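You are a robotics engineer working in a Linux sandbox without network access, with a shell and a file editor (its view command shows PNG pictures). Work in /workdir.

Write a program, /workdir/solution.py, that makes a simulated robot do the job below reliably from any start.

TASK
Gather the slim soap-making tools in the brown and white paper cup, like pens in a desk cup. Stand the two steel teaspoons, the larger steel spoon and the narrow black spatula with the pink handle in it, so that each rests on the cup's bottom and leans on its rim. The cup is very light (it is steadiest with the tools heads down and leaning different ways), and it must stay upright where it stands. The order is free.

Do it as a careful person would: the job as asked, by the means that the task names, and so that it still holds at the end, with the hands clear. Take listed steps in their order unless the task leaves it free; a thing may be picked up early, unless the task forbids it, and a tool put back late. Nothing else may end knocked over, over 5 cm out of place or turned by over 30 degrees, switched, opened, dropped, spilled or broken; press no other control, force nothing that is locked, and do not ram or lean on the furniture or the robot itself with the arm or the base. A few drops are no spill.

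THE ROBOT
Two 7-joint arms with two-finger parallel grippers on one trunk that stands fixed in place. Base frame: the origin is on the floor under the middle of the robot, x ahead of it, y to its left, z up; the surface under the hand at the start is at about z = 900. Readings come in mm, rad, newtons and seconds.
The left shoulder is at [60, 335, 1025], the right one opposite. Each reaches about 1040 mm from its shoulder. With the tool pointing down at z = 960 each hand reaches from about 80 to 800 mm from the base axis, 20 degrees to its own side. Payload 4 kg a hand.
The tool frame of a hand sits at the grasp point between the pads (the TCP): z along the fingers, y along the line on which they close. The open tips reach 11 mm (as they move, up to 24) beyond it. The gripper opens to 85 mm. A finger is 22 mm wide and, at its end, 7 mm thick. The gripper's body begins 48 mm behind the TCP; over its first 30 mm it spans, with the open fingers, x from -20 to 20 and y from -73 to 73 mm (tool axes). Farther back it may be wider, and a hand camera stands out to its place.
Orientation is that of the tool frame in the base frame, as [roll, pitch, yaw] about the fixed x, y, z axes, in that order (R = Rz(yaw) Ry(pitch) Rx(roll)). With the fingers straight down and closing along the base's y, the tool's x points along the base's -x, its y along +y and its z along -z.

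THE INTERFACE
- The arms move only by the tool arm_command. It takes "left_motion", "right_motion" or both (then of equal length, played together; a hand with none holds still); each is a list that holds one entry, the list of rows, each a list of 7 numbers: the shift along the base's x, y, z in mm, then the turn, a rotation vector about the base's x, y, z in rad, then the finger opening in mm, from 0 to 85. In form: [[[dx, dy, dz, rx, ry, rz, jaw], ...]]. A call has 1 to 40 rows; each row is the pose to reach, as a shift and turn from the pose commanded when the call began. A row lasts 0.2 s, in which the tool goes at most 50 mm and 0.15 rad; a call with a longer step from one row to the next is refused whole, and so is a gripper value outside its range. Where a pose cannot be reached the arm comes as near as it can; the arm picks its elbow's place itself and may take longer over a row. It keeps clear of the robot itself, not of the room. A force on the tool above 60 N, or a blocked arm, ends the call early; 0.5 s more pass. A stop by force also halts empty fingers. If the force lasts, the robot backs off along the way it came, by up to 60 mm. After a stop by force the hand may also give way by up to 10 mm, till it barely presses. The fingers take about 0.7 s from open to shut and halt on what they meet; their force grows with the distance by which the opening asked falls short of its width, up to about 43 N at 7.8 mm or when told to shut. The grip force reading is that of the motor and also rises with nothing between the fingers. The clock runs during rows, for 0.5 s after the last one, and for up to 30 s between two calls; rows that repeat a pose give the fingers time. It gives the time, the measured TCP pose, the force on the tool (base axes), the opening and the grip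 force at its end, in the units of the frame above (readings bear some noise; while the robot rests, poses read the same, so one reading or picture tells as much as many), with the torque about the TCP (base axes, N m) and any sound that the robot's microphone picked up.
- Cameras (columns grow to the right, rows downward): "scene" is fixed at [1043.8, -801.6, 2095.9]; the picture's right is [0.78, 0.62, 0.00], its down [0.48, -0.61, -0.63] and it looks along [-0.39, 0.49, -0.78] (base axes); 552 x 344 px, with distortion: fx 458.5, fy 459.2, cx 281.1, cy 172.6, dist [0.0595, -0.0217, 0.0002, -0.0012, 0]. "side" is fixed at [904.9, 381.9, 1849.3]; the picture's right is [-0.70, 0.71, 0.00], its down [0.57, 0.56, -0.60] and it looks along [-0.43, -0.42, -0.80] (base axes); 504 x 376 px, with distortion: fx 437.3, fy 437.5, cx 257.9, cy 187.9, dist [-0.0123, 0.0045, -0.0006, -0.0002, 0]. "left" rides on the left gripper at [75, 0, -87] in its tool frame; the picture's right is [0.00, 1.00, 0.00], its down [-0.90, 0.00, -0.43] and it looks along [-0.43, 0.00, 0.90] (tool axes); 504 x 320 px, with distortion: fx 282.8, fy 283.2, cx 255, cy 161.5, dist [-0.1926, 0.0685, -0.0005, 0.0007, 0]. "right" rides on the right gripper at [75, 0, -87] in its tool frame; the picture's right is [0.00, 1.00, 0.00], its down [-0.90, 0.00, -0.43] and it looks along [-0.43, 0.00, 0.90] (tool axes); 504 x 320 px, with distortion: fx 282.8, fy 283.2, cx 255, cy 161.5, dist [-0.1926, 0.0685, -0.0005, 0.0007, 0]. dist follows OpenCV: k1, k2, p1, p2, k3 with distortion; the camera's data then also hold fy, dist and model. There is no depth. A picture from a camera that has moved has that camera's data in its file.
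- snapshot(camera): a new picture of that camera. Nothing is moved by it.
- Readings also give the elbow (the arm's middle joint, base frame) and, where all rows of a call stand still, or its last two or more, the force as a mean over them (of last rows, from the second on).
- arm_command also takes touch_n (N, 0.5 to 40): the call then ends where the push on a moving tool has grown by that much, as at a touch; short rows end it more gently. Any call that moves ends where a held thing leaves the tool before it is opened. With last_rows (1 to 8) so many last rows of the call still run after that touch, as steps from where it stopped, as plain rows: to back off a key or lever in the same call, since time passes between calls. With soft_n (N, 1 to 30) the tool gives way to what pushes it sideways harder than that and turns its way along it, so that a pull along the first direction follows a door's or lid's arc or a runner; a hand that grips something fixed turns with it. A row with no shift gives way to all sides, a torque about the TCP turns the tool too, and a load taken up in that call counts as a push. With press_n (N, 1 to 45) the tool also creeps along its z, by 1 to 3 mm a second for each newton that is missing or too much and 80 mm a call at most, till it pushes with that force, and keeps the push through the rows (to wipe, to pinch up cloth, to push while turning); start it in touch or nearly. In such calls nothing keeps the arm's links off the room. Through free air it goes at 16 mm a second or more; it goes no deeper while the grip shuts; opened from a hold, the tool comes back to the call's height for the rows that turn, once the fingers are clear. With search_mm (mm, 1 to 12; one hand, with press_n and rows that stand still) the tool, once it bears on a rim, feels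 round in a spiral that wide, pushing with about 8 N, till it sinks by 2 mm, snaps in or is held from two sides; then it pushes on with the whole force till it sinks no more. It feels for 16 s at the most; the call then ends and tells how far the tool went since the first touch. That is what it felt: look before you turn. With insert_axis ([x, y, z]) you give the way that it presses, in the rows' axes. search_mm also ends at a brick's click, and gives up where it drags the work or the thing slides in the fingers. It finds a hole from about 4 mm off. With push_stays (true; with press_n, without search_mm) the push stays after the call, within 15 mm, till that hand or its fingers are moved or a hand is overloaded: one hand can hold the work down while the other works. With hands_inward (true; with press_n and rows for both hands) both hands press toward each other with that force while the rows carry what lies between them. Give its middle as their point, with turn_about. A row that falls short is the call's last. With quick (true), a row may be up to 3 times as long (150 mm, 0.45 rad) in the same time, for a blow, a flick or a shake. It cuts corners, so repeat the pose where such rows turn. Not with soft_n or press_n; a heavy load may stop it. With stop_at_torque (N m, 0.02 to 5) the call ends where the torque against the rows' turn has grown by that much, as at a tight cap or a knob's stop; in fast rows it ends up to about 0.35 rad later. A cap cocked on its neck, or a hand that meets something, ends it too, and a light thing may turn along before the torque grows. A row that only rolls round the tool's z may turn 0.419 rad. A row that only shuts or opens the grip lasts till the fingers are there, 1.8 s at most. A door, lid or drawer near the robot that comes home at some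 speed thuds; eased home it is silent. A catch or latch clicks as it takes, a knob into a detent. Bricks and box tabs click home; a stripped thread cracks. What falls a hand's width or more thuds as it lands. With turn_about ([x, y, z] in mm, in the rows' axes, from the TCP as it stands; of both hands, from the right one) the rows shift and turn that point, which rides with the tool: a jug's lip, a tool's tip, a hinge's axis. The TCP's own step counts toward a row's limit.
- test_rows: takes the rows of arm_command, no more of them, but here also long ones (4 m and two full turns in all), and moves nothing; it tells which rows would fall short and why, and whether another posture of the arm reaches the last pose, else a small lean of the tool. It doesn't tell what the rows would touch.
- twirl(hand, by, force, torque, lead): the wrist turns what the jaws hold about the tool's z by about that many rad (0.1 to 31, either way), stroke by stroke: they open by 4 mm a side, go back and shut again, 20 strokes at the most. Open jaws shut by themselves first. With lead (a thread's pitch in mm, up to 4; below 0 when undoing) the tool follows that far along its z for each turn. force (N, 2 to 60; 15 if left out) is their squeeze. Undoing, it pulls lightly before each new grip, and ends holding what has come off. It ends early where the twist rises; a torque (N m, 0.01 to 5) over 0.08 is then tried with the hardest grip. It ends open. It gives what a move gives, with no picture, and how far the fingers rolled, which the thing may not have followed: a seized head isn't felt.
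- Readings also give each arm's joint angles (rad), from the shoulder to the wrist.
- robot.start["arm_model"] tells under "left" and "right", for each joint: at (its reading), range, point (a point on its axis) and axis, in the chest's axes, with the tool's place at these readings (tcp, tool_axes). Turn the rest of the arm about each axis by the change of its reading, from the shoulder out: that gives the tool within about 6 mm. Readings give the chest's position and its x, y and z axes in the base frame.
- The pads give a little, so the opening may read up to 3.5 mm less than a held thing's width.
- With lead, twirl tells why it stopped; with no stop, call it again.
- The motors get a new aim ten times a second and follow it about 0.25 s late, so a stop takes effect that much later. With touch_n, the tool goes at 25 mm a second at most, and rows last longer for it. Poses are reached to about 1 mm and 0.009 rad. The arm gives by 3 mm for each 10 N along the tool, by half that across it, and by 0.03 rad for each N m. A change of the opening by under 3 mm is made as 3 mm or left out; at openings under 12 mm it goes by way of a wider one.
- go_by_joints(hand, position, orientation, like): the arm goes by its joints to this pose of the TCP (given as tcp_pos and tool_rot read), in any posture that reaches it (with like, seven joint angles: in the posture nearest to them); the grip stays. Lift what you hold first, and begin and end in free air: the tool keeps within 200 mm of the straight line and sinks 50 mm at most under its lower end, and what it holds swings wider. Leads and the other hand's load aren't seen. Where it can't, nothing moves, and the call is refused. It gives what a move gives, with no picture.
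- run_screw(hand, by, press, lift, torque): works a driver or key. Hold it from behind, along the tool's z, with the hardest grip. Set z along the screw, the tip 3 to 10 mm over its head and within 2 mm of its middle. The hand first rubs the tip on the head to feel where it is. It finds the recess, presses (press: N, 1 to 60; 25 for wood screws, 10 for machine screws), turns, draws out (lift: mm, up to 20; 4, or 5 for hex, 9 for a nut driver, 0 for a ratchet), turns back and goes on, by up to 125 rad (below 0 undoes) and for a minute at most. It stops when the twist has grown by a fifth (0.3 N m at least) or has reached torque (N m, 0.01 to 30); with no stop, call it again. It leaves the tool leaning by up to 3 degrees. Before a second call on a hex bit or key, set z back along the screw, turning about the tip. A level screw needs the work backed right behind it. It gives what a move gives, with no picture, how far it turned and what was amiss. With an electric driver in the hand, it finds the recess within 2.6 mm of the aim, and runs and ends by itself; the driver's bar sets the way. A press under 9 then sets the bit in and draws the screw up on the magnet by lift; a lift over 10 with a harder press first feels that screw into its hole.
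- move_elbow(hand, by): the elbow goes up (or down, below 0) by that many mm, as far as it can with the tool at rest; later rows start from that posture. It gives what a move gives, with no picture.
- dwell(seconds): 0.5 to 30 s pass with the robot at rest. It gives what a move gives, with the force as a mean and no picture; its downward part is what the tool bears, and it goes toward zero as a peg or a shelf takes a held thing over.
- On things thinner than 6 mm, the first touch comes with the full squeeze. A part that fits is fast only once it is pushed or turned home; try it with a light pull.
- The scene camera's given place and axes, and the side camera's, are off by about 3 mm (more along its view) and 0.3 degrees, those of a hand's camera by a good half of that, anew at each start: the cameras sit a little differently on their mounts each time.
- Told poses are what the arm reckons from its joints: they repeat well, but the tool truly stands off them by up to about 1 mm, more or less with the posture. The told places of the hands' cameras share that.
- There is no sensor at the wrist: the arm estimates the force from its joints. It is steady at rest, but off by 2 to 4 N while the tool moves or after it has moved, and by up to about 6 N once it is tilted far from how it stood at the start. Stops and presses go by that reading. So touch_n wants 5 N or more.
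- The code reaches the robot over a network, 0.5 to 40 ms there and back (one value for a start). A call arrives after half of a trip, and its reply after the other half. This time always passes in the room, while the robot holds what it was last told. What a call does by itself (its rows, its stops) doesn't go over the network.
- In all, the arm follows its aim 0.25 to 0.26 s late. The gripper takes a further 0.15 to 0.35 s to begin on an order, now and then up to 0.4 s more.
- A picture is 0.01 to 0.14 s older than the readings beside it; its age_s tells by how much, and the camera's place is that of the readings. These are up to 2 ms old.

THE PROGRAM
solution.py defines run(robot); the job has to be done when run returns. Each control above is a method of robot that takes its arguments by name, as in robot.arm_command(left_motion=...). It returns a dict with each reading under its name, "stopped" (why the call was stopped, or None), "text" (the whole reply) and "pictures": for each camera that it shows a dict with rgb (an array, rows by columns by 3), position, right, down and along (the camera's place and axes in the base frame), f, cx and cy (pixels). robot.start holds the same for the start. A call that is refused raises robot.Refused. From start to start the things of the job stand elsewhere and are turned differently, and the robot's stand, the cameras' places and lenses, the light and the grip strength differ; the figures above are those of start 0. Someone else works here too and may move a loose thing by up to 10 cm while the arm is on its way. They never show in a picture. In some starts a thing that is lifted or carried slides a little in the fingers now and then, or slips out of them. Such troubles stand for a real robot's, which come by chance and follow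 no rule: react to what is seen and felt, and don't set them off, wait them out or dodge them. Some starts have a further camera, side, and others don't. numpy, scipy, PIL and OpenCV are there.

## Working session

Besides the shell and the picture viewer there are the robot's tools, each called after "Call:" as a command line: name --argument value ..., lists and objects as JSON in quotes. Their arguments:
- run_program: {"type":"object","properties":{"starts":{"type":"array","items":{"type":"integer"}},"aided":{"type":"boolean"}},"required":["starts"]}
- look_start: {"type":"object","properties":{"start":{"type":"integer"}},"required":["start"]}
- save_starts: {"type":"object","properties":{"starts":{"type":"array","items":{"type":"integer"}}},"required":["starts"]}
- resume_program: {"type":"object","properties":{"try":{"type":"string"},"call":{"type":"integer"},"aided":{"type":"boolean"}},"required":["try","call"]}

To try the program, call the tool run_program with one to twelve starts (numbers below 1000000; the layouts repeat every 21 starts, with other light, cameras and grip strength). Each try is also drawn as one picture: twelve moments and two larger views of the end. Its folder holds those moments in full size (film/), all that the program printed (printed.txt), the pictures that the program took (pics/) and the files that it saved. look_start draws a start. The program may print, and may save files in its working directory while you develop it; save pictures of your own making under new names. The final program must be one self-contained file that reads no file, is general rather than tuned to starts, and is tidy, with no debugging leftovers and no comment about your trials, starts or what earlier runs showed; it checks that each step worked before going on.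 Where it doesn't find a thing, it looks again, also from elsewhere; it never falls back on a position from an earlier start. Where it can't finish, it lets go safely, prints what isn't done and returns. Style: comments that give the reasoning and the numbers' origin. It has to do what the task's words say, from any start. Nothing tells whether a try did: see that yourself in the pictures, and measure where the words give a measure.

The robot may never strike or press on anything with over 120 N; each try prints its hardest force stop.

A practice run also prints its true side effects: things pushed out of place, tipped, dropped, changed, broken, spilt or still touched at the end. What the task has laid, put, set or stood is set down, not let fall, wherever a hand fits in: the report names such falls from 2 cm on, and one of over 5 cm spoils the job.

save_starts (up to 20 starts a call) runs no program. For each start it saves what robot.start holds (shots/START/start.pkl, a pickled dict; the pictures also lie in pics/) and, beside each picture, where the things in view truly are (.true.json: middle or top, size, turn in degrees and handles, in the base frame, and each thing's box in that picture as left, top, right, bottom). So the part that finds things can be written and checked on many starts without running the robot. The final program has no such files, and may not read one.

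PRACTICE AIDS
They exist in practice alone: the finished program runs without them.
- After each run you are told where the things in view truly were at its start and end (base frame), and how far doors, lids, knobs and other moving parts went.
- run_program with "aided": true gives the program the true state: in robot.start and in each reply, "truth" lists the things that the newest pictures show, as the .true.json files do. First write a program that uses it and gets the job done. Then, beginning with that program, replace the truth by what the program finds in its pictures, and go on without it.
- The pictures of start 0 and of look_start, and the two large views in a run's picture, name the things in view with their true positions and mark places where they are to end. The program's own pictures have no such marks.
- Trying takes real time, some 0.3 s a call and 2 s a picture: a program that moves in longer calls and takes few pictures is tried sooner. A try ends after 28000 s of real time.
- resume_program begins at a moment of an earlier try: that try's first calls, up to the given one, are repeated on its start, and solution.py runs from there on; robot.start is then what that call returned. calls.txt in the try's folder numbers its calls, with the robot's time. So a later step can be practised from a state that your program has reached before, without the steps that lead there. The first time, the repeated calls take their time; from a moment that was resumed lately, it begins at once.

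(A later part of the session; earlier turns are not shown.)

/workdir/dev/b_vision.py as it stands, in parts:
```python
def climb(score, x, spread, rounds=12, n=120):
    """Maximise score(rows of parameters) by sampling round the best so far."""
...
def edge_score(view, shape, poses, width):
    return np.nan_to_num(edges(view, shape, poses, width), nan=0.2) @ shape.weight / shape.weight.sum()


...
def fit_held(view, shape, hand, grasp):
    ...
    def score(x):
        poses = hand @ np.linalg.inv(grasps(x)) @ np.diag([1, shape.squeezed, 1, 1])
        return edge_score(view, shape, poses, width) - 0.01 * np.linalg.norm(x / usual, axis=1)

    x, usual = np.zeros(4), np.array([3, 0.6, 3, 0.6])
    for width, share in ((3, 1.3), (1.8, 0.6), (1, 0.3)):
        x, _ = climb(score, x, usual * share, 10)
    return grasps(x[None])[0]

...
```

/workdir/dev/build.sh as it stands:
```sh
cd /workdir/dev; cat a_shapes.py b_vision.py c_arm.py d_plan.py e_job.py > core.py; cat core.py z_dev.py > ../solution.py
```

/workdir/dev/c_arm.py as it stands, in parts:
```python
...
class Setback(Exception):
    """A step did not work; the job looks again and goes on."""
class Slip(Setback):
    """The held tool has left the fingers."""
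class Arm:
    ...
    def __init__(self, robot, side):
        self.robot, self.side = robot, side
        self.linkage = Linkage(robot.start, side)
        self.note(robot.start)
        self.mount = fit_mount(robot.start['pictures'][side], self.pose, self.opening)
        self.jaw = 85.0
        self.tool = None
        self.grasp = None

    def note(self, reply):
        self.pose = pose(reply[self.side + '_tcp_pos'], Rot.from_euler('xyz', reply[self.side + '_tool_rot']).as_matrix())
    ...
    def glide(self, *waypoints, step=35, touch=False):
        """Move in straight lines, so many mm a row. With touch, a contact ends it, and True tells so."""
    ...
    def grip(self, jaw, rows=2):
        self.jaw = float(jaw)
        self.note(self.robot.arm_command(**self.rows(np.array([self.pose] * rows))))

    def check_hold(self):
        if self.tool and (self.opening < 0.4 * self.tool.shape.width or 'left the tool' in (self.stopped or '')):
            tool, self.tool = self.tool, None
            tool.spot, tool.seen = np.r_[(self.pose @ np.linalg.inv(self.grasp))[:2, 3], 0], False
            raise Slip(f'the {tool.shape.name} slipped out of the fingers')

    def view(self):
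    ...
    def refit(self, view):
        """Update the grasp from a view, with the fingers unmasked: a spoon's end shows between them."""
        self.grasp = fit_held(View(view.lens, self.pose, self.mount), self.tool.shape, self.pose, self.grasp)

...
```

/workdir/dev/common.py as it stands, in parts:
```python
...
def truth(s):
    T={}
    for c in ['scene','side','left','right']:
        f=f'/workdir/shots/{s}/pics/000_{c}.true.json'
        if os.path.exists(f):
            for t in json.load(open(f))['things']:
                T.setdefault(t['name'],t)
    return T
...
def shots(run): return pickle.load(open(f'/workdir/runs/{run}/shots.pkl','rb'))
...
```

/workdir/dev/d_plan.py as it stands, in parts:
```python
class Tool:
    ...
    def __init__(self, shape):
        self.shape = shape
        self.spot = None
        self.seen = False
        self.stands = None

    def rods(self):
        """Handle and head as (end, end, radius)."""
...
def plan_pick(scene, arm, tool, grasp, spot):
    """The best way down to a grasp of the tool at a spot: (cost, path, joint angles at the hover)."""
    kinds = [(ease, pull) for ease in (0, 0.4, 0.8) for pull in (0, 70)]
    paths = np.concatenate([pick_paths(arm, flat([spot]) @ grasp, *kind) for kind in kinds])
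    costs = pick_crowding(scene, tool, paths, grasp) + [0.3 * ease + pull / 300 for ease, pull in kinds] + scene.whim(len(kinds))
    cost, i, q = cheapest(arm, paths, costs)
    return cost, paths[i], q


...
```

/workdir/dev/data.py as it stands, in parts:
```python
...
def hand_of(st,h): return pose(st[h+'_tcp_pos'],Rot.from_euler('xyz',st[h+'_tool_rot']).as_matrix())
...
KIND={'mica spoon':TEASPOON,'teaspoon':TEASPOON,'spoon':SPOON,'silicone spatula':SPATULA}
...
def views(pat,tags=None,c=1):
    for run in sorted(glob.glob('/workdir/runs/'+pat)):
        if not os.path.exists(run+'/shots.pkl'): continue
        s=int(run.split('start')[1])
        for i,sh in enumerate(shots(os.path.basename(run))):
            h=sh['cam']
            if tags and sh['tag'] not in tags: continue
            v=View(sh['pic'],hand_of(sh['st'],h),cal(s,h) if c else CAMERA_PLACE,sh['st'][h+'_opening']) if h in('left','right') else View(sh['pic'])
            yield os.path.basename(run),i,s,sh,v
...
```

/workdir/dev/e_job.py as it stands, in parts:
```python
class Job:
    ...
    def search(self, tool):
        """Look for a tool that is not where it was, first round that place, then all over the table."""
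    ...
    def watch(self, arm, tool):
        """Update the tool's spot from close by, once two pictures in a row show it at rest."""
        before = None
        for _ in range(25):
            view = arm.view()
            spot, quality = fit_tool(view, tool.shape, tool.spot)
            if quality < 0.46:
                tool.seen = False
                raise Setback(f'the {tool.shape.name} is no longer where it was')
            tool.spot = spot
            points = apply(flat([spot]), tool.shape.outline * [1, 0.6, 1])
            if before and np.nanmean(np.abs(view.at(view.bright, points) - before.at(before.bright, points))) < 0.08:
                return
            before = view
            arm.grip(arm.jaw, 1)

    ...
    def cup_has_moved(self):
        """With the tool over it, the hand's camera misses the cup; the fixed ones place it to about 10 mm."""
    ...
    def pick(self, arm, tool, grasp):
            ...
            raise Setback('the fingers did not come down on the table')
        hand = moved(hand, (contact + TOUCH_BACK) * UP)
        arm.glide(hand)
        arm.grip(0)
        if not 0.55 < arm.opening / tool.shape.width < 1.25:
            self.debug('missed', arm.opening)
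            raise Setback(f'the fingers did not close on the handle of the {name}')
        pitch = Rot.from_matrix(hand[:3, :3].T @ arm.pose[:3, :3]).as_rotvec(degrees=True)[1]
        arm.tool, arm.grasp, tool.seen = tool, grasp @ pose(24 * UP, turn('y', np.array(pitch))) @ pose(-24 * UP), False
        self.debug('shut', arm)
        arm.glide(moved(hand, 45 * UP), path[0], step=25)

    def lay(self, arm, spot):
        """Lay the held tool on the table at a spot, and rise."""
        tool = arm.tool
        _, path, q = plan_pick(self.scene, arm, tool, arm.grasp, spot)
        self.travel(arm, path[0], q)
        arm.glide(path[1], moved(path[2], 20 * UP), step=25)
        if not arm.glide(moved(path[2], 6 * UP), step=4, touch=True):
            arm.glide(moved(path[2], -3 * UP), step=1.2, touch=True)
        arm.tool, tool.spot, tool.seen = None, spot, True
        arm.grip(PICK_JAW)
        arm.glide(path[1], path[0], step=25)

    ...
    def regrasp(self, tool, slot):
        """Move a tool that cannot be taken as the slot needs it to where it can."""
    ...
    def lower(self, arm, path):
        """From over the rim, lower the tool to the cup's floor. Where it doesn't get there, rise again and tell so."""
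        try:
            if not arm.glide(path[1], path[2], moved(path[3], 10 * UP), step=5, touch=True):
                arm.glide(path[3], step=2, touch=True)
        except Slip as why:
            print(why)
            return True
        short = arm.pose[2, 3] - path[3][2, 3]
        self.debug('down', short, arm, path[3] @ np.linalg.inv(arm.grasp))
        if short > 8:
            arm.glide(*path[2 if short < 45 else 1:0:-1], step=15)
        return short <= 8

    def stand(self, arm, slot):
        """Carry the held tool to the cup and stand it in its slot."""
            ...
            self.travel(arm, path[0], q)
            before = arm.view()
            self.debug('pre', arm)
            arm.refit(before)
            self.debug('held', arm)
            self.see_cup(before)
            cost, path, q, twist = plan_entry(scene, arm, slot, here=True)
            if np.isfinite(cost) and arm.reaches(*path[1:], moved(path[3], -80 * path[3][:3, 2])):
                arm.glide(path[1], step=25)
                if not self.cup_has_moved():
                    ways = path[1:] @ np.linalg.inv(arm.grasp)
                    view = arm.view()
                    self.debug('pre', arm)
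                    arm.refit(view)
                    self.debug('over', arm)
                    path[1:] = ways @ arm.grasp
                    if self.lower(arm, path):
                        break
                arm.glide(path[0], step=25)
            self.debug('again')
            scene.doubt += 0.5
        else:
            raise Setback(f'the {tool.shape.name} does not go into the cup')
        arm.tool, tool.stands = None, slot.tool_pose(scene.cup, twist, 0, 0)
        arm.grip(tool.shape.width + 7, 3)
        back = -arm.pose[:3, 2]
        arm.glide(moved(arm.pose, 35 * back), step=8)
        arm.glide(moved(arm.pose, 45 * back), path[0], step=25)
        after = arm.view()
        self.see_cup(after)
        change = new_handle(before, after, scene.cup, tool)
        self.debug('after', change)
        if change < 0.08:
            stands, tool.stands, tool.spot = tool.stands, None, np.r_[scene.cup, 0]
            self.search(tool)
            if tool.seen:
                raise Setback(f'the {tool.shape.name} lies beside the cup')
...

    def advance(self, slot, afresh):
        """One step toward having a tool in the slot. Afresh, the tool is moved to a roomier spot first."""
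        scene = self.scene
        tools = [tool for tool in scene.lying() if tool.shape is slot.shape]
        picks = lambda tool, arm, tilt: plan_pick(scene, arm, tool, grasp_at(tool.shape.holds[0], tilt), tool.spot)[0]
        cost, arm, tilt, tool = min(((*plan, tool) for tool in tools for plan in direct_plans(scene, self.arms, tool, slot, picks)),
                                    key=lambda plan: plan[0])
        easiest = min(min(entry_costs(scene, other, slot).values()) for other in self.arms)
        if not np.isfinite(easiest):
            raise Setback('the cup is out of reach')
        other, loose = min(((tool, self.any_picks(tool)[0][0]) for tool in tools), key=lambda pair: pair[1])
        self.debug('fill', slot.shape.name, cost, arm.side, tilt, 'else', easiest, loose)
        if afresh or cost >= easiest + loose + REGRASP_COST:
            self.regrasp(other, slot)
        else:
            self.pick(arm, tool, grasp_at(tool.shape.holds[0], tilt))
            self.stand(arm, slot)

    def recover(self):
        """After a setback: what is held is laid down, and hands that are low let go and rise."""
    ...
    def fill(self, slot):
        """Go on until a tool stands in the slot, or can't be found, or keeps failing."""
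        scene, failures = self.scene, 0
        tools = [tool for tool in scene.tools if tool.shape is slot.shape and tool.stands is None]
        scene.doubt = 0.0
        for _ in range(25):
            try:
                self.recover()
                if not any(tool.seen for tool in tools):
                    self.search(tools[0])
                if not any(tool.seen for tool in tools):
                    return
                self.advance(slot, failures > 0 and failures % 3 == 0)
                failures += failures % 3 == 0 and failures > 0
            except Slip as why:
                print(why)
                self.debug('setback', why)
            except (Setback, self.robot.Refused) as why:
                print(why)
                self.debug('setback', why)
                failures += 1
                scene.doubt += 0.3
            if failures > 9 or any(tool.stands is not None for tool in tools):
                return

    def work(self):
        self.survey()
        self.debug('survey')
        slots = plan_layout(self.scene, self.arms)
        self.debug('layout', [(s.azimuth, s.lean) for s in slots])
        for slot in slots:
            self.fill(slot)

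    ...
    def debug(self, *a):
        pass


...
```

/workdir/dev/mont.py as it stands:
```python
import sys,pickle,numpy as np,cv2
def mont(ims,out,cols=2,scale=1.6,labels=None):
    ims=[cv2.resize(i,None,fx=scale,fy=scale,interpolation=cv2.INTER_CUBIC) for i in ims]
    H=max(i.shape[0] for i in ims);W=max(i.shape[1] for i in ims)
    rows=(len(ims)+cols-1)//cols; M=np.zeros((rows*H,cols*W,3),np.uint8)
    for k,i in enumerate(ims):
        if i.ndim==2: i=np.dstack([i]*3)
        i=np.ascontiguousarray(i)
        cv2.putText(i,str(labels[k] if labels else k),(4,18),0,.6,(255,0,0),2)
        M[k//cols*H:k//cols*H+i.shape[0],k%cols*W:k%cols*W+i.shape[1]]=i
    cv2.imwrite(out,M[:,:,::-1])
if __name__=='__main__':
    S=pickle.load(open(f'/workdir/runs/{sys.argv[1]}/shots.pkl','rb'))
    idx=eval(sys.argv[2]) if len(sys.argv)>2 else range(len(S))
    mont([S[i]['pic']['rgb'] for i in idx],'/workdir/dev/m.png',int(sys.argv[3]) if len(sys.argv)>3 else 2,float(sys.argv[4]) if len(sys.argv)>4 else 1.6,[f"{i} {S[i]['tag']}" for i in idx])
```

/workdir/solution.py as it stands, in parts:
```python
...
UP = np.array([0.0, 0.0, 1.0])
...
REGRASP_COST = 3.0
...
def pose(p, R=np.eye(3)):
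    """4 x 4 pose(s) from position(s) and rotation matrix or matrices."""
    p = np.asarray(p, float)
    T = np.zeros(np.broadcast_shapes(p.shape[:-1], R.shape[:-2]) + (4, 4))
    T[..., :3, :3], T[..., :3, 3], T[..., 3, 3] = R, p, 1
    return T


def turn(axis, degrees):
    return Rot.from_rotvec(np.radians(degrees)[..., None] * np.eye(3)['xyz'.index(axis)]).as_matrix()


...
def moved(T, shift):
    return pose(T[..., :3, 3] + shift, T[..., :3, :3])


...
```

View /workdir/dev/m.png

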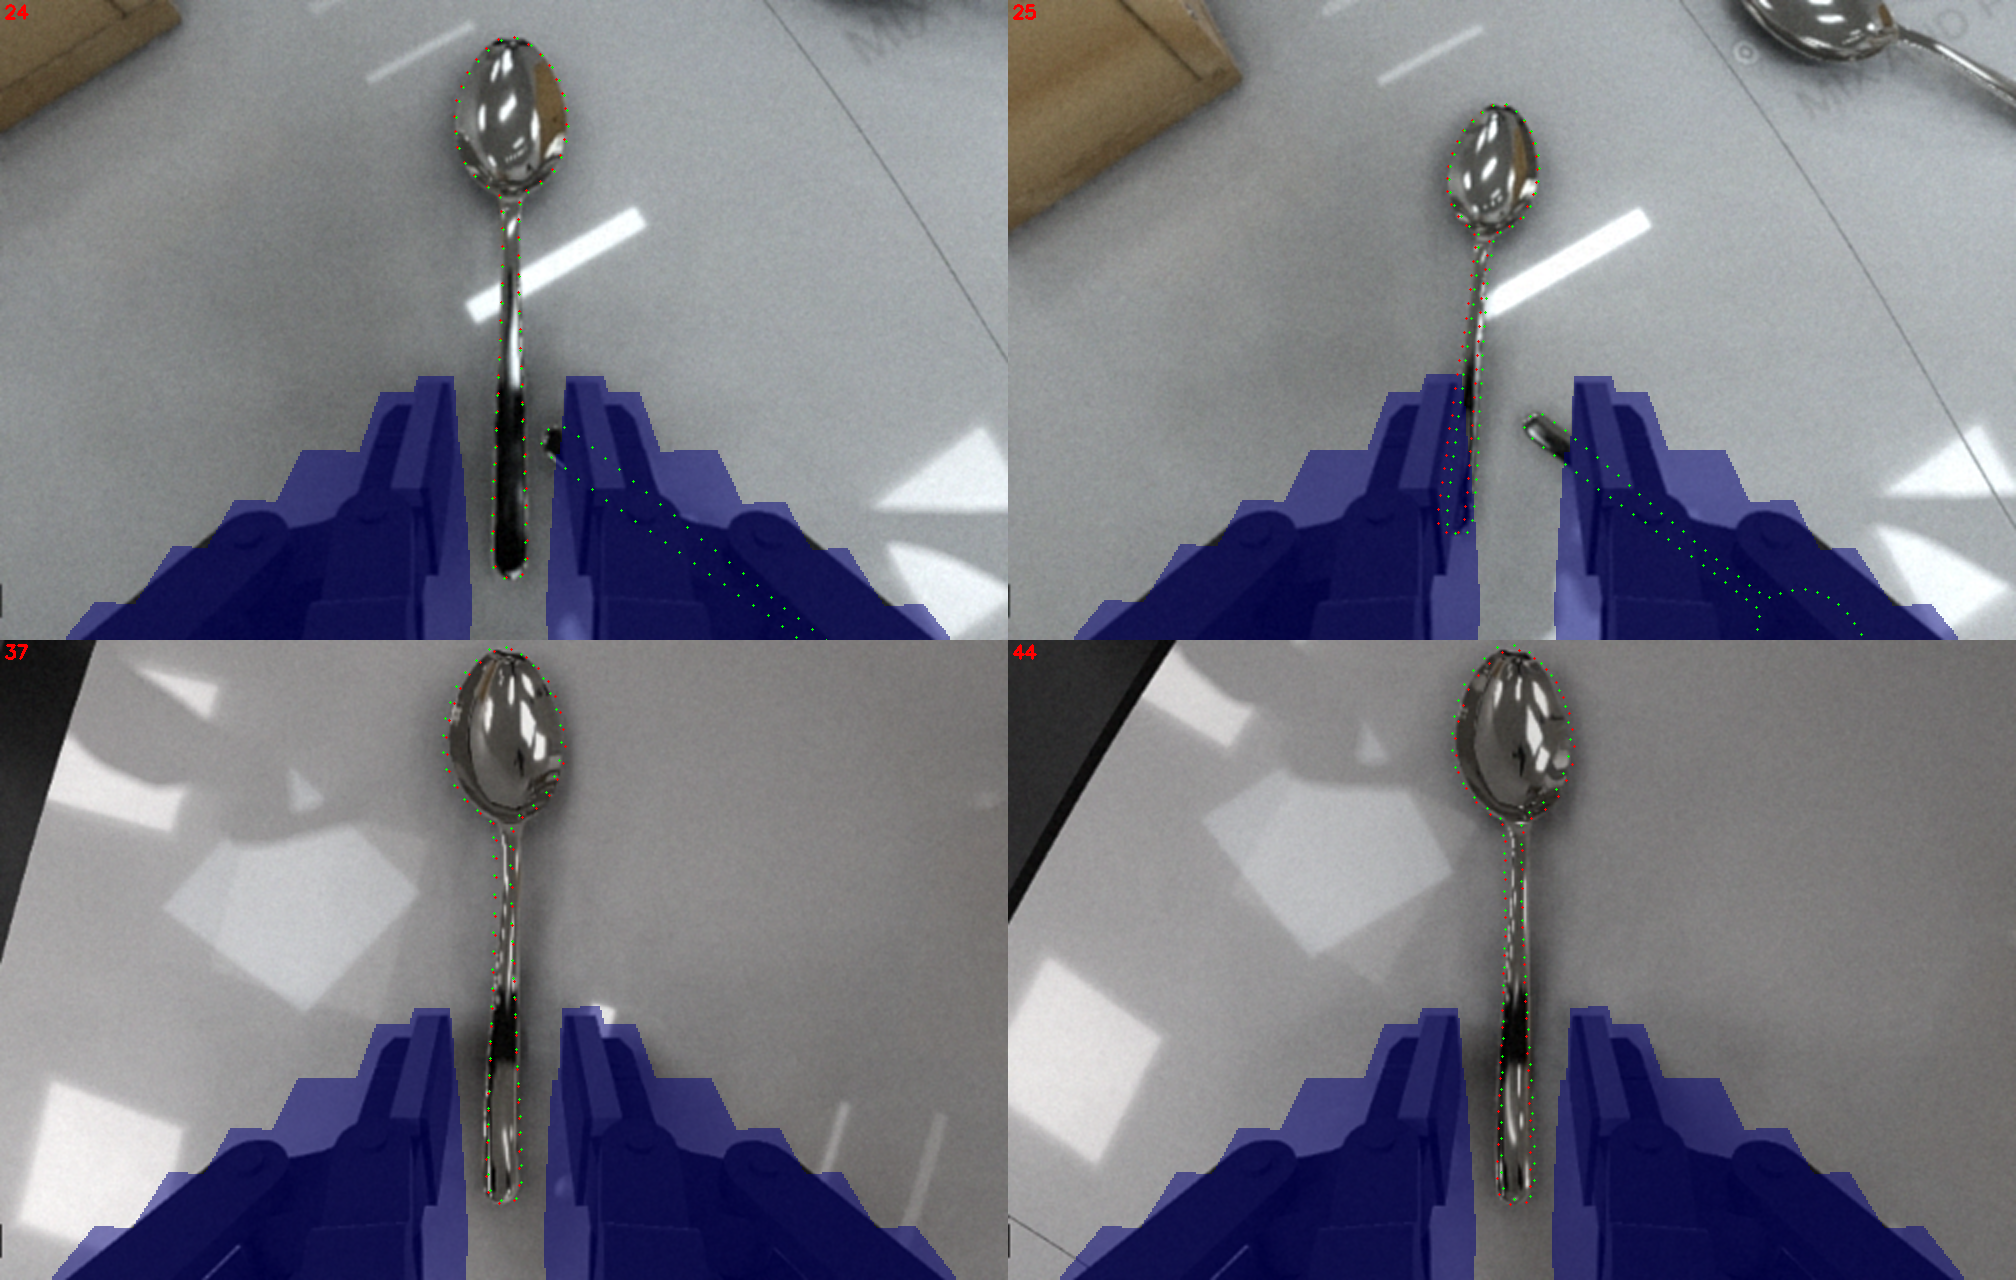

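```bash
cd /workdir && sed -n 1,24p runs/016_start7/log.txt | cut -c1-200; cd dev; python - <<'E'
from data import *
S=shots('016_start7')
for i in (13,14,15,16,17,19,20): print(i,S[i]['tag'],[(t['name'],t['centre'],t['yaw'],t['tilt']) for t in S[i]['truth'] if t['name'] in('teaspoon','mica spoon')])
print([(n,truth(7)[n]['centre'],truth(7)[n]['yaw']) for n in KIND])
E
```

```text
  45.2 found spatula 1.84 [ 414.4 -420.2   51.8] #13
  45.2 found teaspoon 1.66 [642.  116.3 309.1] #13
  45.2 found larger spoon 1.63 [523.6 -39.2  40.6] #13
  45.2 found teaspoon 1.33 [386.6 192.9 201.4] #13
  45.2 survey cup [750.9 -24.7] edge 325.0 [('tea', [642.0, 116.0, 309.0]), ('tea', [387.0, 193.0, 201.0]), ('lar', [524.0, -39.0, 41.0]), ('spa', [414.0, -420.0, 52.0])] #13
  45.2 layout [(np.float64(32.0), np.float64(38.0)), (np.float64(-9.0), np.float64(-19.0)), (np.float64(16.0), np.float64(202.0)), (np.float64(-2.0), np.float64(91.0))] #13
  45.2 fill teaspoon 1.11 left 26 else 0.06 0.48 #13
  69.5   watch [382.5 208.5 211.6] q 0.09 err [-50.5  74.5  10.6] #14
  69.5 setback the teaspoon is no longer where it was #14
  71.8 fill teaspoon 15.01 left 38 else 0.06 8.09 #14
  71.8 regrasp 8.62 left -12.0 -10.77 [530. 150. -30.] #14
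  81.2   watch [641.3 115.1 309.3] q 0.61 err [0.3 0.1 0.3] #15
  82.0   watch [641.6 114.9 309.3] q 0.62 err [ 0.6 -0.1  0.3] #16
  83.6   watch [641.4 115.1 309.5] q 0.6 err [0.4 0.1 0.5] #17
  84.5   watch [640.5 115.  310.6] q 0.53 err [-0.5  0.   1.6] #18
  87.4 STOP arm_command stopped in row 12 (left hand): the force on the tool changed by as much as was asked; the 
  87.4 touch -1.06 True #18
  89.7 shut left open 7.1 true-est(tool axes) [-0.3 -0.3  0.5] tilt 2.97 T 3 q [0.4 1.  0.  0.6 0.1 1.7 0.5] #19
 104.4 fill teaspoon 0.43 right 32 else 0.06 0.05 #19
 113.4   watch [530.4 150.1 -30.4] q 0.67 err [0.4 0.1 0.6] #20
 114.2   watch [530.7 149.8 -30.4] q 0.67 err [ 0.7 -0.2  0.6] #21
 115.0   watch [530.6 149.9 -30.6] q 0.68 err [ 0.6 -0.1  0.4] #22
 116.7   watch [530.5 149.6 -30.6] q 0.71 err [ 0.5 -0.4  0.4] #23
 117.5   watch [530.4 149.9 -30.5] q 0.71 err [ 0.4 -0.1  0.5] #24
13 survey [('mica spoon', [387.0, 193.0, 907.0], -160.0, 0), ('teaspoon', [641.0, 115.0, 907.0], -51.0, 0)]
14 watch [('mica spoon', [433.0, 134.0, 907.0], -159.0, 13), ('teaspoon', [641.0, 115.0, 907.0], -51.0, 0)]
15 watch [('mica spoon', [433.0, 134.0, 907.0], -159.0, 13), ('teaspoon', [641.0, 115.0, 907.0], -51.0, 0)]
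16 watch [('mica spoon', [433.0, 134.0, 907.0], -159.0, 13), ('teaspoon', [641.0, 115.0, 907.0], -51.0, 0)]
17 watch [('mica spoon', [433.0, 134.0, 907.0], -159.0, 13), ('teaspoon', [641.0, 115.0, 907.0], -51.0, 0)]
19 shut [('mica spoon', [433.0, 134.0, 907.0], -159.0, 13), ('teaspoon', [640.0, 114.0, 907.0], -50.0, 3)]
20 watch [('mica spoon', [433.0, 134.0, 907.0], -159.0, 13), ('teaspoon', [530.0, 150.0, 907.0], -31.0, 3)]
[('mica spoon', [387.0, 193.0, 907.0], -160.0), ('teaspoon', [641.0, 115.0, 907.0], -51.0), ('spoon', [522.0, -41.0, 909.0], 40.0), ('silicone spatula', [414.0, -420.0, 904.0], -128.0)]
```

```bash
cd /workdir/dev && cat > t28.py <<'E'
from data import *
import sys,re
for pat in sys.argv[1:]:
  for r in sorted(glob.glob('/workdir/runs/'+pat)):
    L=open(r+'/log.txt').read().split('\n'); S=None; n=0
    for k,l in enumerate(L):
        if ' shut ' in l: sh=l; n+=1
        if 'slipped' in l:
            S=S or shots(os.path.basename(r)); i=int(sh.split('#')[-1]); a=S[i]
            P=hand_of(a['st'],a['cam'])[:3,3]
            t0=min([t for t in a['truth'] if t['name'] in KIND],key=lambda t:np.linalg.norm(t['centre']-P))
            t1=next((t for s in S[i+1:] if s['t']>float(l.split()[0]) for t in s['truth'] or [] if t['name']==t0['name']),None)
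            print(os.path.basename(r),'grasp',n,t0['name'],'dt %.1f'%(float(l.split()[0])-float(sh.split()[0])),'from',t0['centre'][:2],t0['yaw'],'moved',t1 and (np.subtract(t1['centre'],t0['centre']),t1['yaw'],t1['tilt']), re.findall(r'row \d+',L[k-1]))
    print(os.path.basename(r),'grasps',n)
E
python t28.py '01[1-6]*'; head -c 600 ../runs/016_start14/calls.txt
```

```text
011_start0 grasps 0
011_start15 grasps 0
011_start3 grasps 0
011_start4 grasps 0
011_start5 grasps 0
011_start8 grasps 0
012_start0 grasps 3
012_start2 grasps 4
013_start0 grasp 2 mica spoon dt 4.3 from [499.0, 266.0] 178.0 moved (array([-281., -284., -865.]), 168.0, 74) []
013_start0 grasps 5
013_start14 grasp 3 spoon dt 1.9 from [388.0, -125.0] -96.0 moved (array([1., 6., 0.]), -97.0, 4) ['row 7']
013_start14 grasps 5
013_start3 grasp 3 spoon dt 2.0 from [606.0, -186.0] -173.0 moved (array([40.,  5.,  0.]), -173.0, 4) ['row 8']
013_start3 grasp 4 spoon dt 4.1 from [646.0, -181.0] -172.0 moved (array([-2., 10.,  0.]), -157.0, 17) []
013_start3 grasp 5 spoon dt 1.1 from [643.0, -170.0] -156.0 moved (array([ 14., -20.,   0.]), -146.0, 17) ['row 3']
013_start3 grasp 9 spoon dt 4.5 from [631.0, -98.0] -91.0 moved (array([-1.,  2.,  0.]), -91.0, 0) ['row 5']
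013_start3 grasp 10 spoon dt 1.3 from [630.0, -96.0] -91.0 moved (array([0., 5., 0.]), -91.0, 4) ['row 4']
013_start3 grasps 12
013_start7 grasps 5
014_start2 grasps 0
1 3.5 s go_by_joints
2 8.0 s go_by_joints
3 12.4 s go_by_joints
4 12.5 s snapshot
5 14.4 s go_by_joints
6 14.5 s snapshot
7 15.9 s go_by_joints
8 15.9 s snapshot
9 18.2 s go_by_joints
10 18.3 s snapshot
11 20.4 s go_by_joints
12 20.5 s snapshot
13 22.5 s go_by_joints
14 22.5 s snapshot
15 25.5 s go_by_joints
16 29.8 s go_by_joints
17 34.2 s go_by_joints
18 34.2 s snapshot
19 36.3 s go_by_joints
20 36.4 s snapshot
21 37.9 s go_by_joints
22 37.9 s snapshot
23 40.3 s go_by_joints
24 40.3 s snapshot
25 42.5 s go_by_joints
26 42.5 s snapshot
27 44.5 s go_by_joints
28 44.5 s snapshot
29 47.5 s go_byTraceback (most recent call last):
  File "/workdir/dev/t28.py", line 9, in <module>
    S=S or shots(os.path.basename(r)); i=int(sh.split('#')[-1]); a=S[i]
           ~~~~~^^^^^^^^^^^^^^^^^^^^^
  File "/workdir/dev/common.py", line 28, in shots
    def shots(run): return pickle.load(open(f'/workdir/runs/{run}/shots.pkl','rb'))
                                       ~~~~^^^^^^^^^^^^^^^^^^^^^^^^^^^^^^^^^^^^^^^
FileNotFoundError: [Errno 2] No such file or directory: '/workdir/runs/014_start3/shots.pkl'
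```

```bash
cd /workdir/dev && python t28.py '016*' | cut -c1-170
```

```text
016_start0 grasps 8
016_start14 grasp 1 mica spoon dt 1.4 from [509.0, 224.0] 83.0 moved (array([-5., -5.,  0.]), 82.0, 13) ['row 4']
016_start14 grasp 4 spoon dt 1.8 from [389.0, -125.0] -96.0 moved (array([3., 3., 0.]), -92.0, 14) ['row 6']
016_start14 grasp 5 spoon dt 1.2 from [393.0, -122.0] -93.0 moved (array([-29.,  11.,   0.]), -107.0, 14) ['row 4']
016_start14 grasp 6 spoon dt 2.0 from [364.0, -111.0] -107.0 moved (array([ 19., 551., 249.]), -71.0, 93) []
016_start14 grasps 7
016_start3 grasp 2 mica spoon dt 7.0 from [669.0, -6.0] -7.0 moved (array([ 33., -76.,   1.]), 89.0, 176) []
016_start3 grasp 4 spoon dt 3.3 from [606.0, -187.0] -174.0 moved (array([18., 18.,  0.]), -178.0, 2) []
016_start3 grasp 5 spoon dt 1.1 from [624.0, -169.0] -177.0 moved (array([4., 1., 0.]), -177.0, 4) ['row 4']
016_start3 grasp 6 spoon dt 10.3 from [628.0, -168.0] -177.0 moved (array([ 6., 69.,  0.]), -90.0, 14) ['row 4']
016_start3 grasps 8
016_start7 grasps 5
```

```bash
cd /workdir/dev && grep -A8 " 350.0 fill" ../runs/016_start14/log.txt | tail -4 | cut -c1-200; grep -A4 "#77" ../runs/016_start14/log.txt | tail -5| cut -c1-200; python - <<'E'
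from data import *
S=shots('016_start14')
for i in range(77,83):
    s=S[i]; print(i,s['tag'],s['cam'],s['t'],s['st']['left_tcp_pos'],s['st']['left_opening'],s['st']['left_gripper_force'],[(t['centre'],t['tilt']) for t in s['truth'] if t['name']=='spoon'])
mont([S[i]['pic']['rgb'] for i in (77,78,79,80)],'m.png',2,1.6,[77,78,79,80])
E
ls ../runs/016_start14/film; cat ../runs/016_start14/printed.txt | head -20
```

```text
 364.6 STOP arm_command stopped in row 11 (left hand): the force on the tool changed by as much as was asked; the 
 364.6 touch -0.58 True #76
 366.8 shut left open 10.9 true-est(tool axes) [-0.6 -0.8 -0.2] tilt 14.84 T 15 q [ 0.5  0.5 -0.   1.9 -0.9  0.8  2. ] #77
 368.8 setback the larger spoon slipped out of the fingers #77
 368.8 setback the larger spoon slipped out of the fingers #77
 529.2 fill spatula 0.21 right 29 else 0.15 0.19 #109
 538.3   watch [ 652.9 -174.7   43.8] q 0.58 err [-2.1 -1.7 -0.2] #110
 539.3   watch [ 652.9 -174.7   43.7] q 0.58 err [-2.1 -1.7 -0.3] #111
 541.9   watch [ 652.7 -175.6   43.1] q 0.49 err [-2.3 -2.6 -0.9] #112
77 shut left 366.8 [377.7, -61.5, 926.3] 10.9 29.3 [([364.0, -111.0, 909.0], 15)]
78 look_down right 375.0 [370.2, 469.9, 1199.7] 2.7 23.1 [([383.0, 440.0, 1158.0], 93)]
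79 look_down right 376.1 [370.2, 469.9, 1199.7] 2.7 23.9 [([383.0, 440.0, 1157.0], 93)]
80 look_down left 386.6 [371.6, 162.7, 1187.7] 85.0 0.1 [([271.0, 290.0, 9.0], 154)]
81 look_down right 393.4 [369.9, 469.9, 1199.6] 85.0 0.0 [([272.0, 297.0, 10.0], 177)]
82 look_down right 396.9 [369.9, 469.8, 1199.7] 85.0 0.2 [([272.0, 297.0, 10.0], 177)]
00_0s.png
01_26s.png
02_70s.png
03_93s.png
04_119s.png
05_151s.png
06_209s.png
07_266s.png
08_318s.png
09_397s.png
10_556s.png
11_580s.png
the teaspoon slipped out of the fingers
the teaspoon is no longer where it was
the fingers did not close on the handle of the teaspoon
the teaspoon has moved
the fingers did not close on the handle of the teaspoon
the teaspoon is no longer where it was
the teaspoon slipped out of the fingers
the larger spoon slipped out of the fingers
the larger spoon slipped out of the fingers
the larger spoon slipped out of the fingers
Not done: a larger spoon does not stand in the cup.
```

View /workdir/dev/m.png

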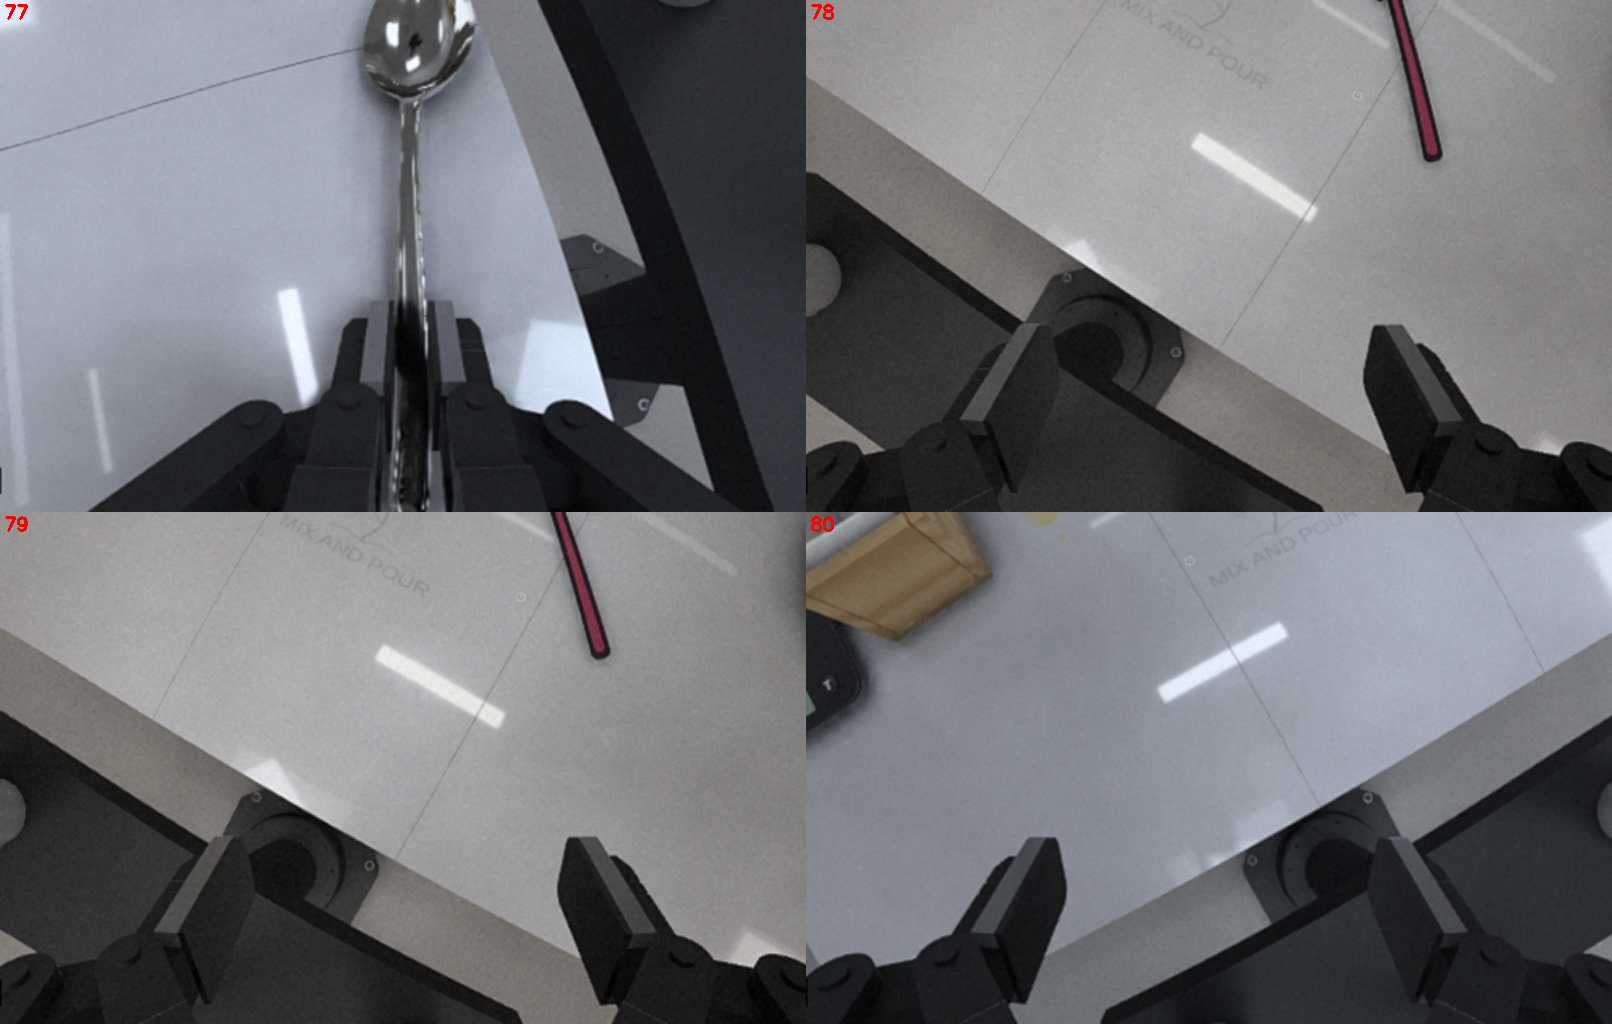

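```bash
cd /workdir/dev && python - <<'E'
def sub(f,a,b):
    s=open(f).read(); assert s.count(a)==1,(f,a,s.count(a)); open(f,'w').write(s.replace(a,b))
# in-hand prior
sub('b_vision.py',"""        return edge_score(view, shape, poses, width) - 0.01 * np.linalg.norm(x / usual, axis=1)

    x, usual = np.zeros(4), np.array([3, 0.6, 3, 0.6])
    for width, share in ((3, 1.3), (1.8, 0.6), (1, 0.3)):
        x, _ = climb(score, x, usual * share, 10)
""","""        slide, aside, pitch, yaw = x.T
        strangeness = ((slide + pitch) / 2.3) ** 2 + (pitch / 6) ** 2 + (aside / 0.8) ** 2 + (yaw / 0.8) ** 2
        return edge_score(view, shape, poses, width) - 0.01 * strangeness

    x = np.zeros(4)
    for width, share in ((3, 1.3), (1.8, 0.6), (1, 0.3)):
        x, _ = climb(score, x, np.array([3, 0.6, 3, 0.6]) * share, 10)
""")
sub('c_arm.py',"""        self.tool = None
        self.grasp = None
""","""        self.tool = None
        self.first_grasp = self.grasp = None
        self.first_opening, self.on_edge = 0.0, False
""")
sub('c_arm.py',"""    def check_hold(self):
        if self.tool and (self.opening < 0.4 * self.tool.shape.width or 'left the tool' in (self.stopped or '')):
            tool, self.tool = self.tool, None
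            tool.spot, tool.seen = np.r_[(self.pose @ np.linalg.inv(self.grasp))[:2, 3], 0], False
            raise Slip(f'the {tool.shape.name} slipped out of the fingers')
""","""    def take(self, tool, grasp):
        self.tool, tool.seen = tool, False
        self.first_grasp = self.grasp = grasp
        self.first_opening, self.on_edge = self.opening, False

    def check_hold(self):
        \"\"\"Empty fingers close to 0 mm. A handle that has turned on edge is still held, at 2.7 mm (spoons).\"\"\"
        tool = self.tool
        if not tool:
            return
        if 'left the tool' in (self.stopped or ''):
            self.grip(0)
        if self.opening < 0.8:
            self.tool, tool.spot = None, np.r_[(self.pose @ np.linalg.inv(self.grasp))[:2, 3], 0]
            raise Slip(f'the {tool.shape.name} slipped out of the fingers')
        if self.opening < 0.62 * self.first_opening and not self.on_edge:
            self.on_edge = True
            raise Setback(f'the {tool.shape.name} has turned on edge in the fingers')
""")
sub('c_arm.py',"self.tool.shape, self.pose, self.grasp)","self.tool.shape, self.pose, self.first_grasp)")
sub('d_plan.py',"""        self.seen = False
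        self.stands = None
""","""        self.seen = False
        self.lost = False
        self.stands = None
""")
sub('d_plan.py',"for ease in (0, 0.4, 0.8) for pull in (0, 70)]\n    paths","for ease in (0, 0.4, 0.8) for pull in (0, 70, -70)]\n    paths")
sub('d_plan.py',"0.3 * ease + pull / 300 for","0.3 * ease + abs(pull) / 300 for")
sub('e_job.py',"if quality < 0.46:","if quality < 0.38:")
sub('e_job.py',"""        arm.tool, arm.grasp, tool.seen = tool, grasp @ pose(24 * UP, turn('y', np.array(pitch))) @ pose(-24 * UP), False
""","""        arm.take(tool, grasp @ pose(24 * UP, turn('y', np.array(pitch))) @ pose(-24 * UP))
""")
sub('e_job.py',"""        arm.glide(path[1], moved(path[2], 20 * UP), step=25)
        if not arm.glide(moved(path[2], 6 * UP), step=4, touch=True):
            arm.glide(moved(path[2], -3 * UP), step=1.2, touch=True)
""","""        hand = moved(path[2], (tool.shape.half.max() if arm.on_edge else 0) * UP)
        arm.glide(path[1], moved(hand, 20 * UP), step=25)
        if not arm.glide(moved(hand, 6 * UP), step=4, touch=True):
            arm.glide(moved(hand, -3 * UP), step=1.2, touch=True)
""")
sub('e_job.py',"""        try:
            if not arm.glide(path[1], path[2], moved(path[3], 10 * UP), step=5, touch=True):
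                arm.glide(path[3], step=2, touch=True)
        except Slip as why:
            print(why)
            return True
        short = arm.pose[2, 3] - path[3][2, 3]
        self.debug('down', short, arm, path[3] @ np.linalg.inv(arm.grasp))
        if short > 8:
            arm.glide(*path[2 if short < 45 else 1:0:-1], step=15)
        return short <= 8
""","""        ways = path[1:] @ np.linalg.inv(arm.grasp)
        view = arm.view()
        self.debug('pre', arm)
        arm.refit(view)
        self.debug('over', arm)
        over, half, end = ways @ arm.grasp
        try:
            if not arm.glide(over, half, moved(end, 10 * UP), step=5, touch=True):
                arm.glide(end, step=2, touch=True)
        except Slip:
            raise
        except Setback as why:
            print(why)
        short = arm.pose[2, 3] - end[2, 3]
        self.debug('down', short, arm, 0)
        if short > 8:
            arm.glide(*[half] * (short < 45), over, step=15)
        return short <= 8
""".replace("*[half] * (short < 45), over","*([half] if short < 45 else []), over"))
sub('e_job.py',"""                arm.glide(path[1], step=25)
                if not self.cup_has_moved():
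                    ways = path[1:] @ np.linalg.inv(arm.grasp)
                    view = arm.view()
                    self.debug('pre', arm)
                    arm.refit(view)
                    self.debug('over', arm)
                    path[1:] = ways @ arm.grasp
                    if self.lower(arm, path):
                        break
                arm.glide(path[0], step=25)
            self.debug('again')
""","""                try:
                    arm.glide(path[1], step=25)
                    if not self.cup_has_moved() and self.lower(arm, path):
                        break
                    arm.glide(path[0], step=25)
                except Slip as why:
                    print(why)
                    self.debug('setback', why)
                    break
            if arm.on_edge:
                raise Setback(f'the {tool.shape.name} has to be taken anew')
            self.debug('again')
""")
sub('e_job.py',"""        back = -arm.pose[:3, 2]
        arm.glide(moved(arm.pose, 35 * back), step=8)
        arm.glide(moved(arm.pose, 45 * back), path[0], step=25)
""","""        if arm.pose[2, 3] < path[1][2, 3] - 10:
            back = -arm.pose[:3, 2]
            arm.glide(moved(arm.pose, 35 * back), step=8)
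            arm.glide(moved(arm.pose, 45 * back), step=25)
        arm.glide(path[0], step=25)
""")
sub('e_job.py',"""    def advance(self, slot, afresh):
        \"\"\"One step toward having a tool in the slot. Afresh, the tool is moved to a roomier spot first.\"\"\"
""","""    def advance(self, slot, dearest):
        \"\"\"One step toward having a tool in the slot: it goes straight in, unless that costs dearest more than a regrasp.\"\"\"
""")
sub('e_job.py',"if afresh or cost >= easiest + loose + REGRASP_COST:","if cost >= easiest + loose + dearest:")
s=open('e_job.py').read()
a=s.index("        scene, failures = self.scene, 0\n        tools = [tool for tool in scene.tools if tool.shape is slot.shape"); b=s.index("    def work(self)")
s=s[:a]+"""        scene, failures, patience = self.scene, 0, REGRASP_COST
        tools = [tool for tool in scene.tools if tool.shape is slot.shape and tool.stands is None]
        scene.doubt = 0.0
        for _ in range(20):
            try:
                self.recover()
                for tool in scene.tools:
                    if not tool.seen and not tool.lost and tool.stands is None:
                        self.search(tool)
                        tool.lost = not tool.seen
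                if not any(tool.seen for tool in tools):
                    return
                afresh, failures = failures == 3, failures % 3
                self.advance(slot, -np.inf if afresh else patience)
                patience += REGRASP_COST
            except Slip as why:
                print(why)
                self.debug('setback', why)
            except (Setback, self.robot.Refused) as why:
                print(why)
                self.debug('setback', why)
                failures += 1
                scene.doubt += 0.2
            if any(tool.stands is not None for tool in tools):
                return

"""+s[b:]
open('e_job.py','w').write(s)
E
sh build.sh && python -c "import ast;ast.parse(open('/workdir/solution.py').read())" && sed -n '/def lower/,/def advance/p' e_job.py
```

```text
    def lower(self, arm, path):
        """From over the rim, lower the tool to the cup's floor. Where it doesn't get there, rise again and tell so."""
        ways = path[1:] @ np.linalg.inv(arm.grasp)
        view = arm.view()
        self.debug('pre', arm)
        arm.refit(view)
        self.debug('over', arm)
        over, half, end = ways @ arm.grasp
        try:
            if not arm.glide(over, half, moved(end, 10 * UP), step=5, touch=True):
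                arm.glide(end, step=2, touch=True)
        except Slip:
            raise
        except Setback as why:
            print(why)
        short = arm.pose[2, 3] - end[2, 3]
        self.debug('down', short, arm, 0)
        if short > 8:
            arm.glide(*([half] if short < 45 else []), over, step=15)
        return short <= 8

    def stand(self, arm, slot):
        """Carry the held tool to the cup and stand it in its slot."""
        scene, tool = self.scene, arm.tool
        for _ in range(3):
            cost, path, q, twist = plan_entry(scene, arm, slot)
            self.debug('entry', cost, q, twist, path[0][:3, 3])
            if not np.isfinite(cost):
                raise Setback('the cup is out of reach')
            self.travel(arm, path[0], q)
            before = arm.view()
            self.debug('pre', arm)
            arm.refit(before)
            self.debug('held', arm)
            self.see_cup(before)
            cost, path, q, twist = plan_entry(scene, arm, slot, here=True)
            if np.isfinite(cost) and arm.reaches(*path[1:], moved(path[3], -80 * path[3][:3, 2])):
                try:
                    arm.glide(path[1], step=25)
                    if not self.cup_has_moved() and self.lower(arm, path):
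                        break
                    arm.glide(path[0], step=25)
                except Slip as why:
                    print(why)
                    self.debug('setback', why)
                    break
            if arm.on_edge:
                raise Setback(f'the {tool.shape.name} has to be taken anew')
            self.debug('again')
            scene.doubt += 0.5
        else:
            raise Setback(f'the {tool.shape.name} does not go into the cup')
        arm.tool, tool.stands = None, slot.tool_pose(scene.cup, twist, 0, 0)
        arm.grip(tool.shape.width + 7, 3)
        if arm.pose[2, 3] < path[1][2, 3] - 10:
            back = -arm.pose[:3, 2]
            arm.glide(moved(arm.pose, 35 * back), step=8)
            arm.glide(moved(arm.pose, 45 * back), step=25)
        arm.glide(path[0], step=25)
        after = arm.view()
        self.see_cup(after)
        change = new_handle(before, after, scene.cup, tool)
        self.debug('after', change)
        if change < 0.08:
            stands, tool.stands, tool.spot = tool.stands, None, np.r_[scene.cup, 0]
            self.search(tool)
            if tool.seen:
                raise Setback(f'the {tool.shape.name} lies beside the cup')
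            tool.stands = stands

    def advance(self, slot, dearest):
```

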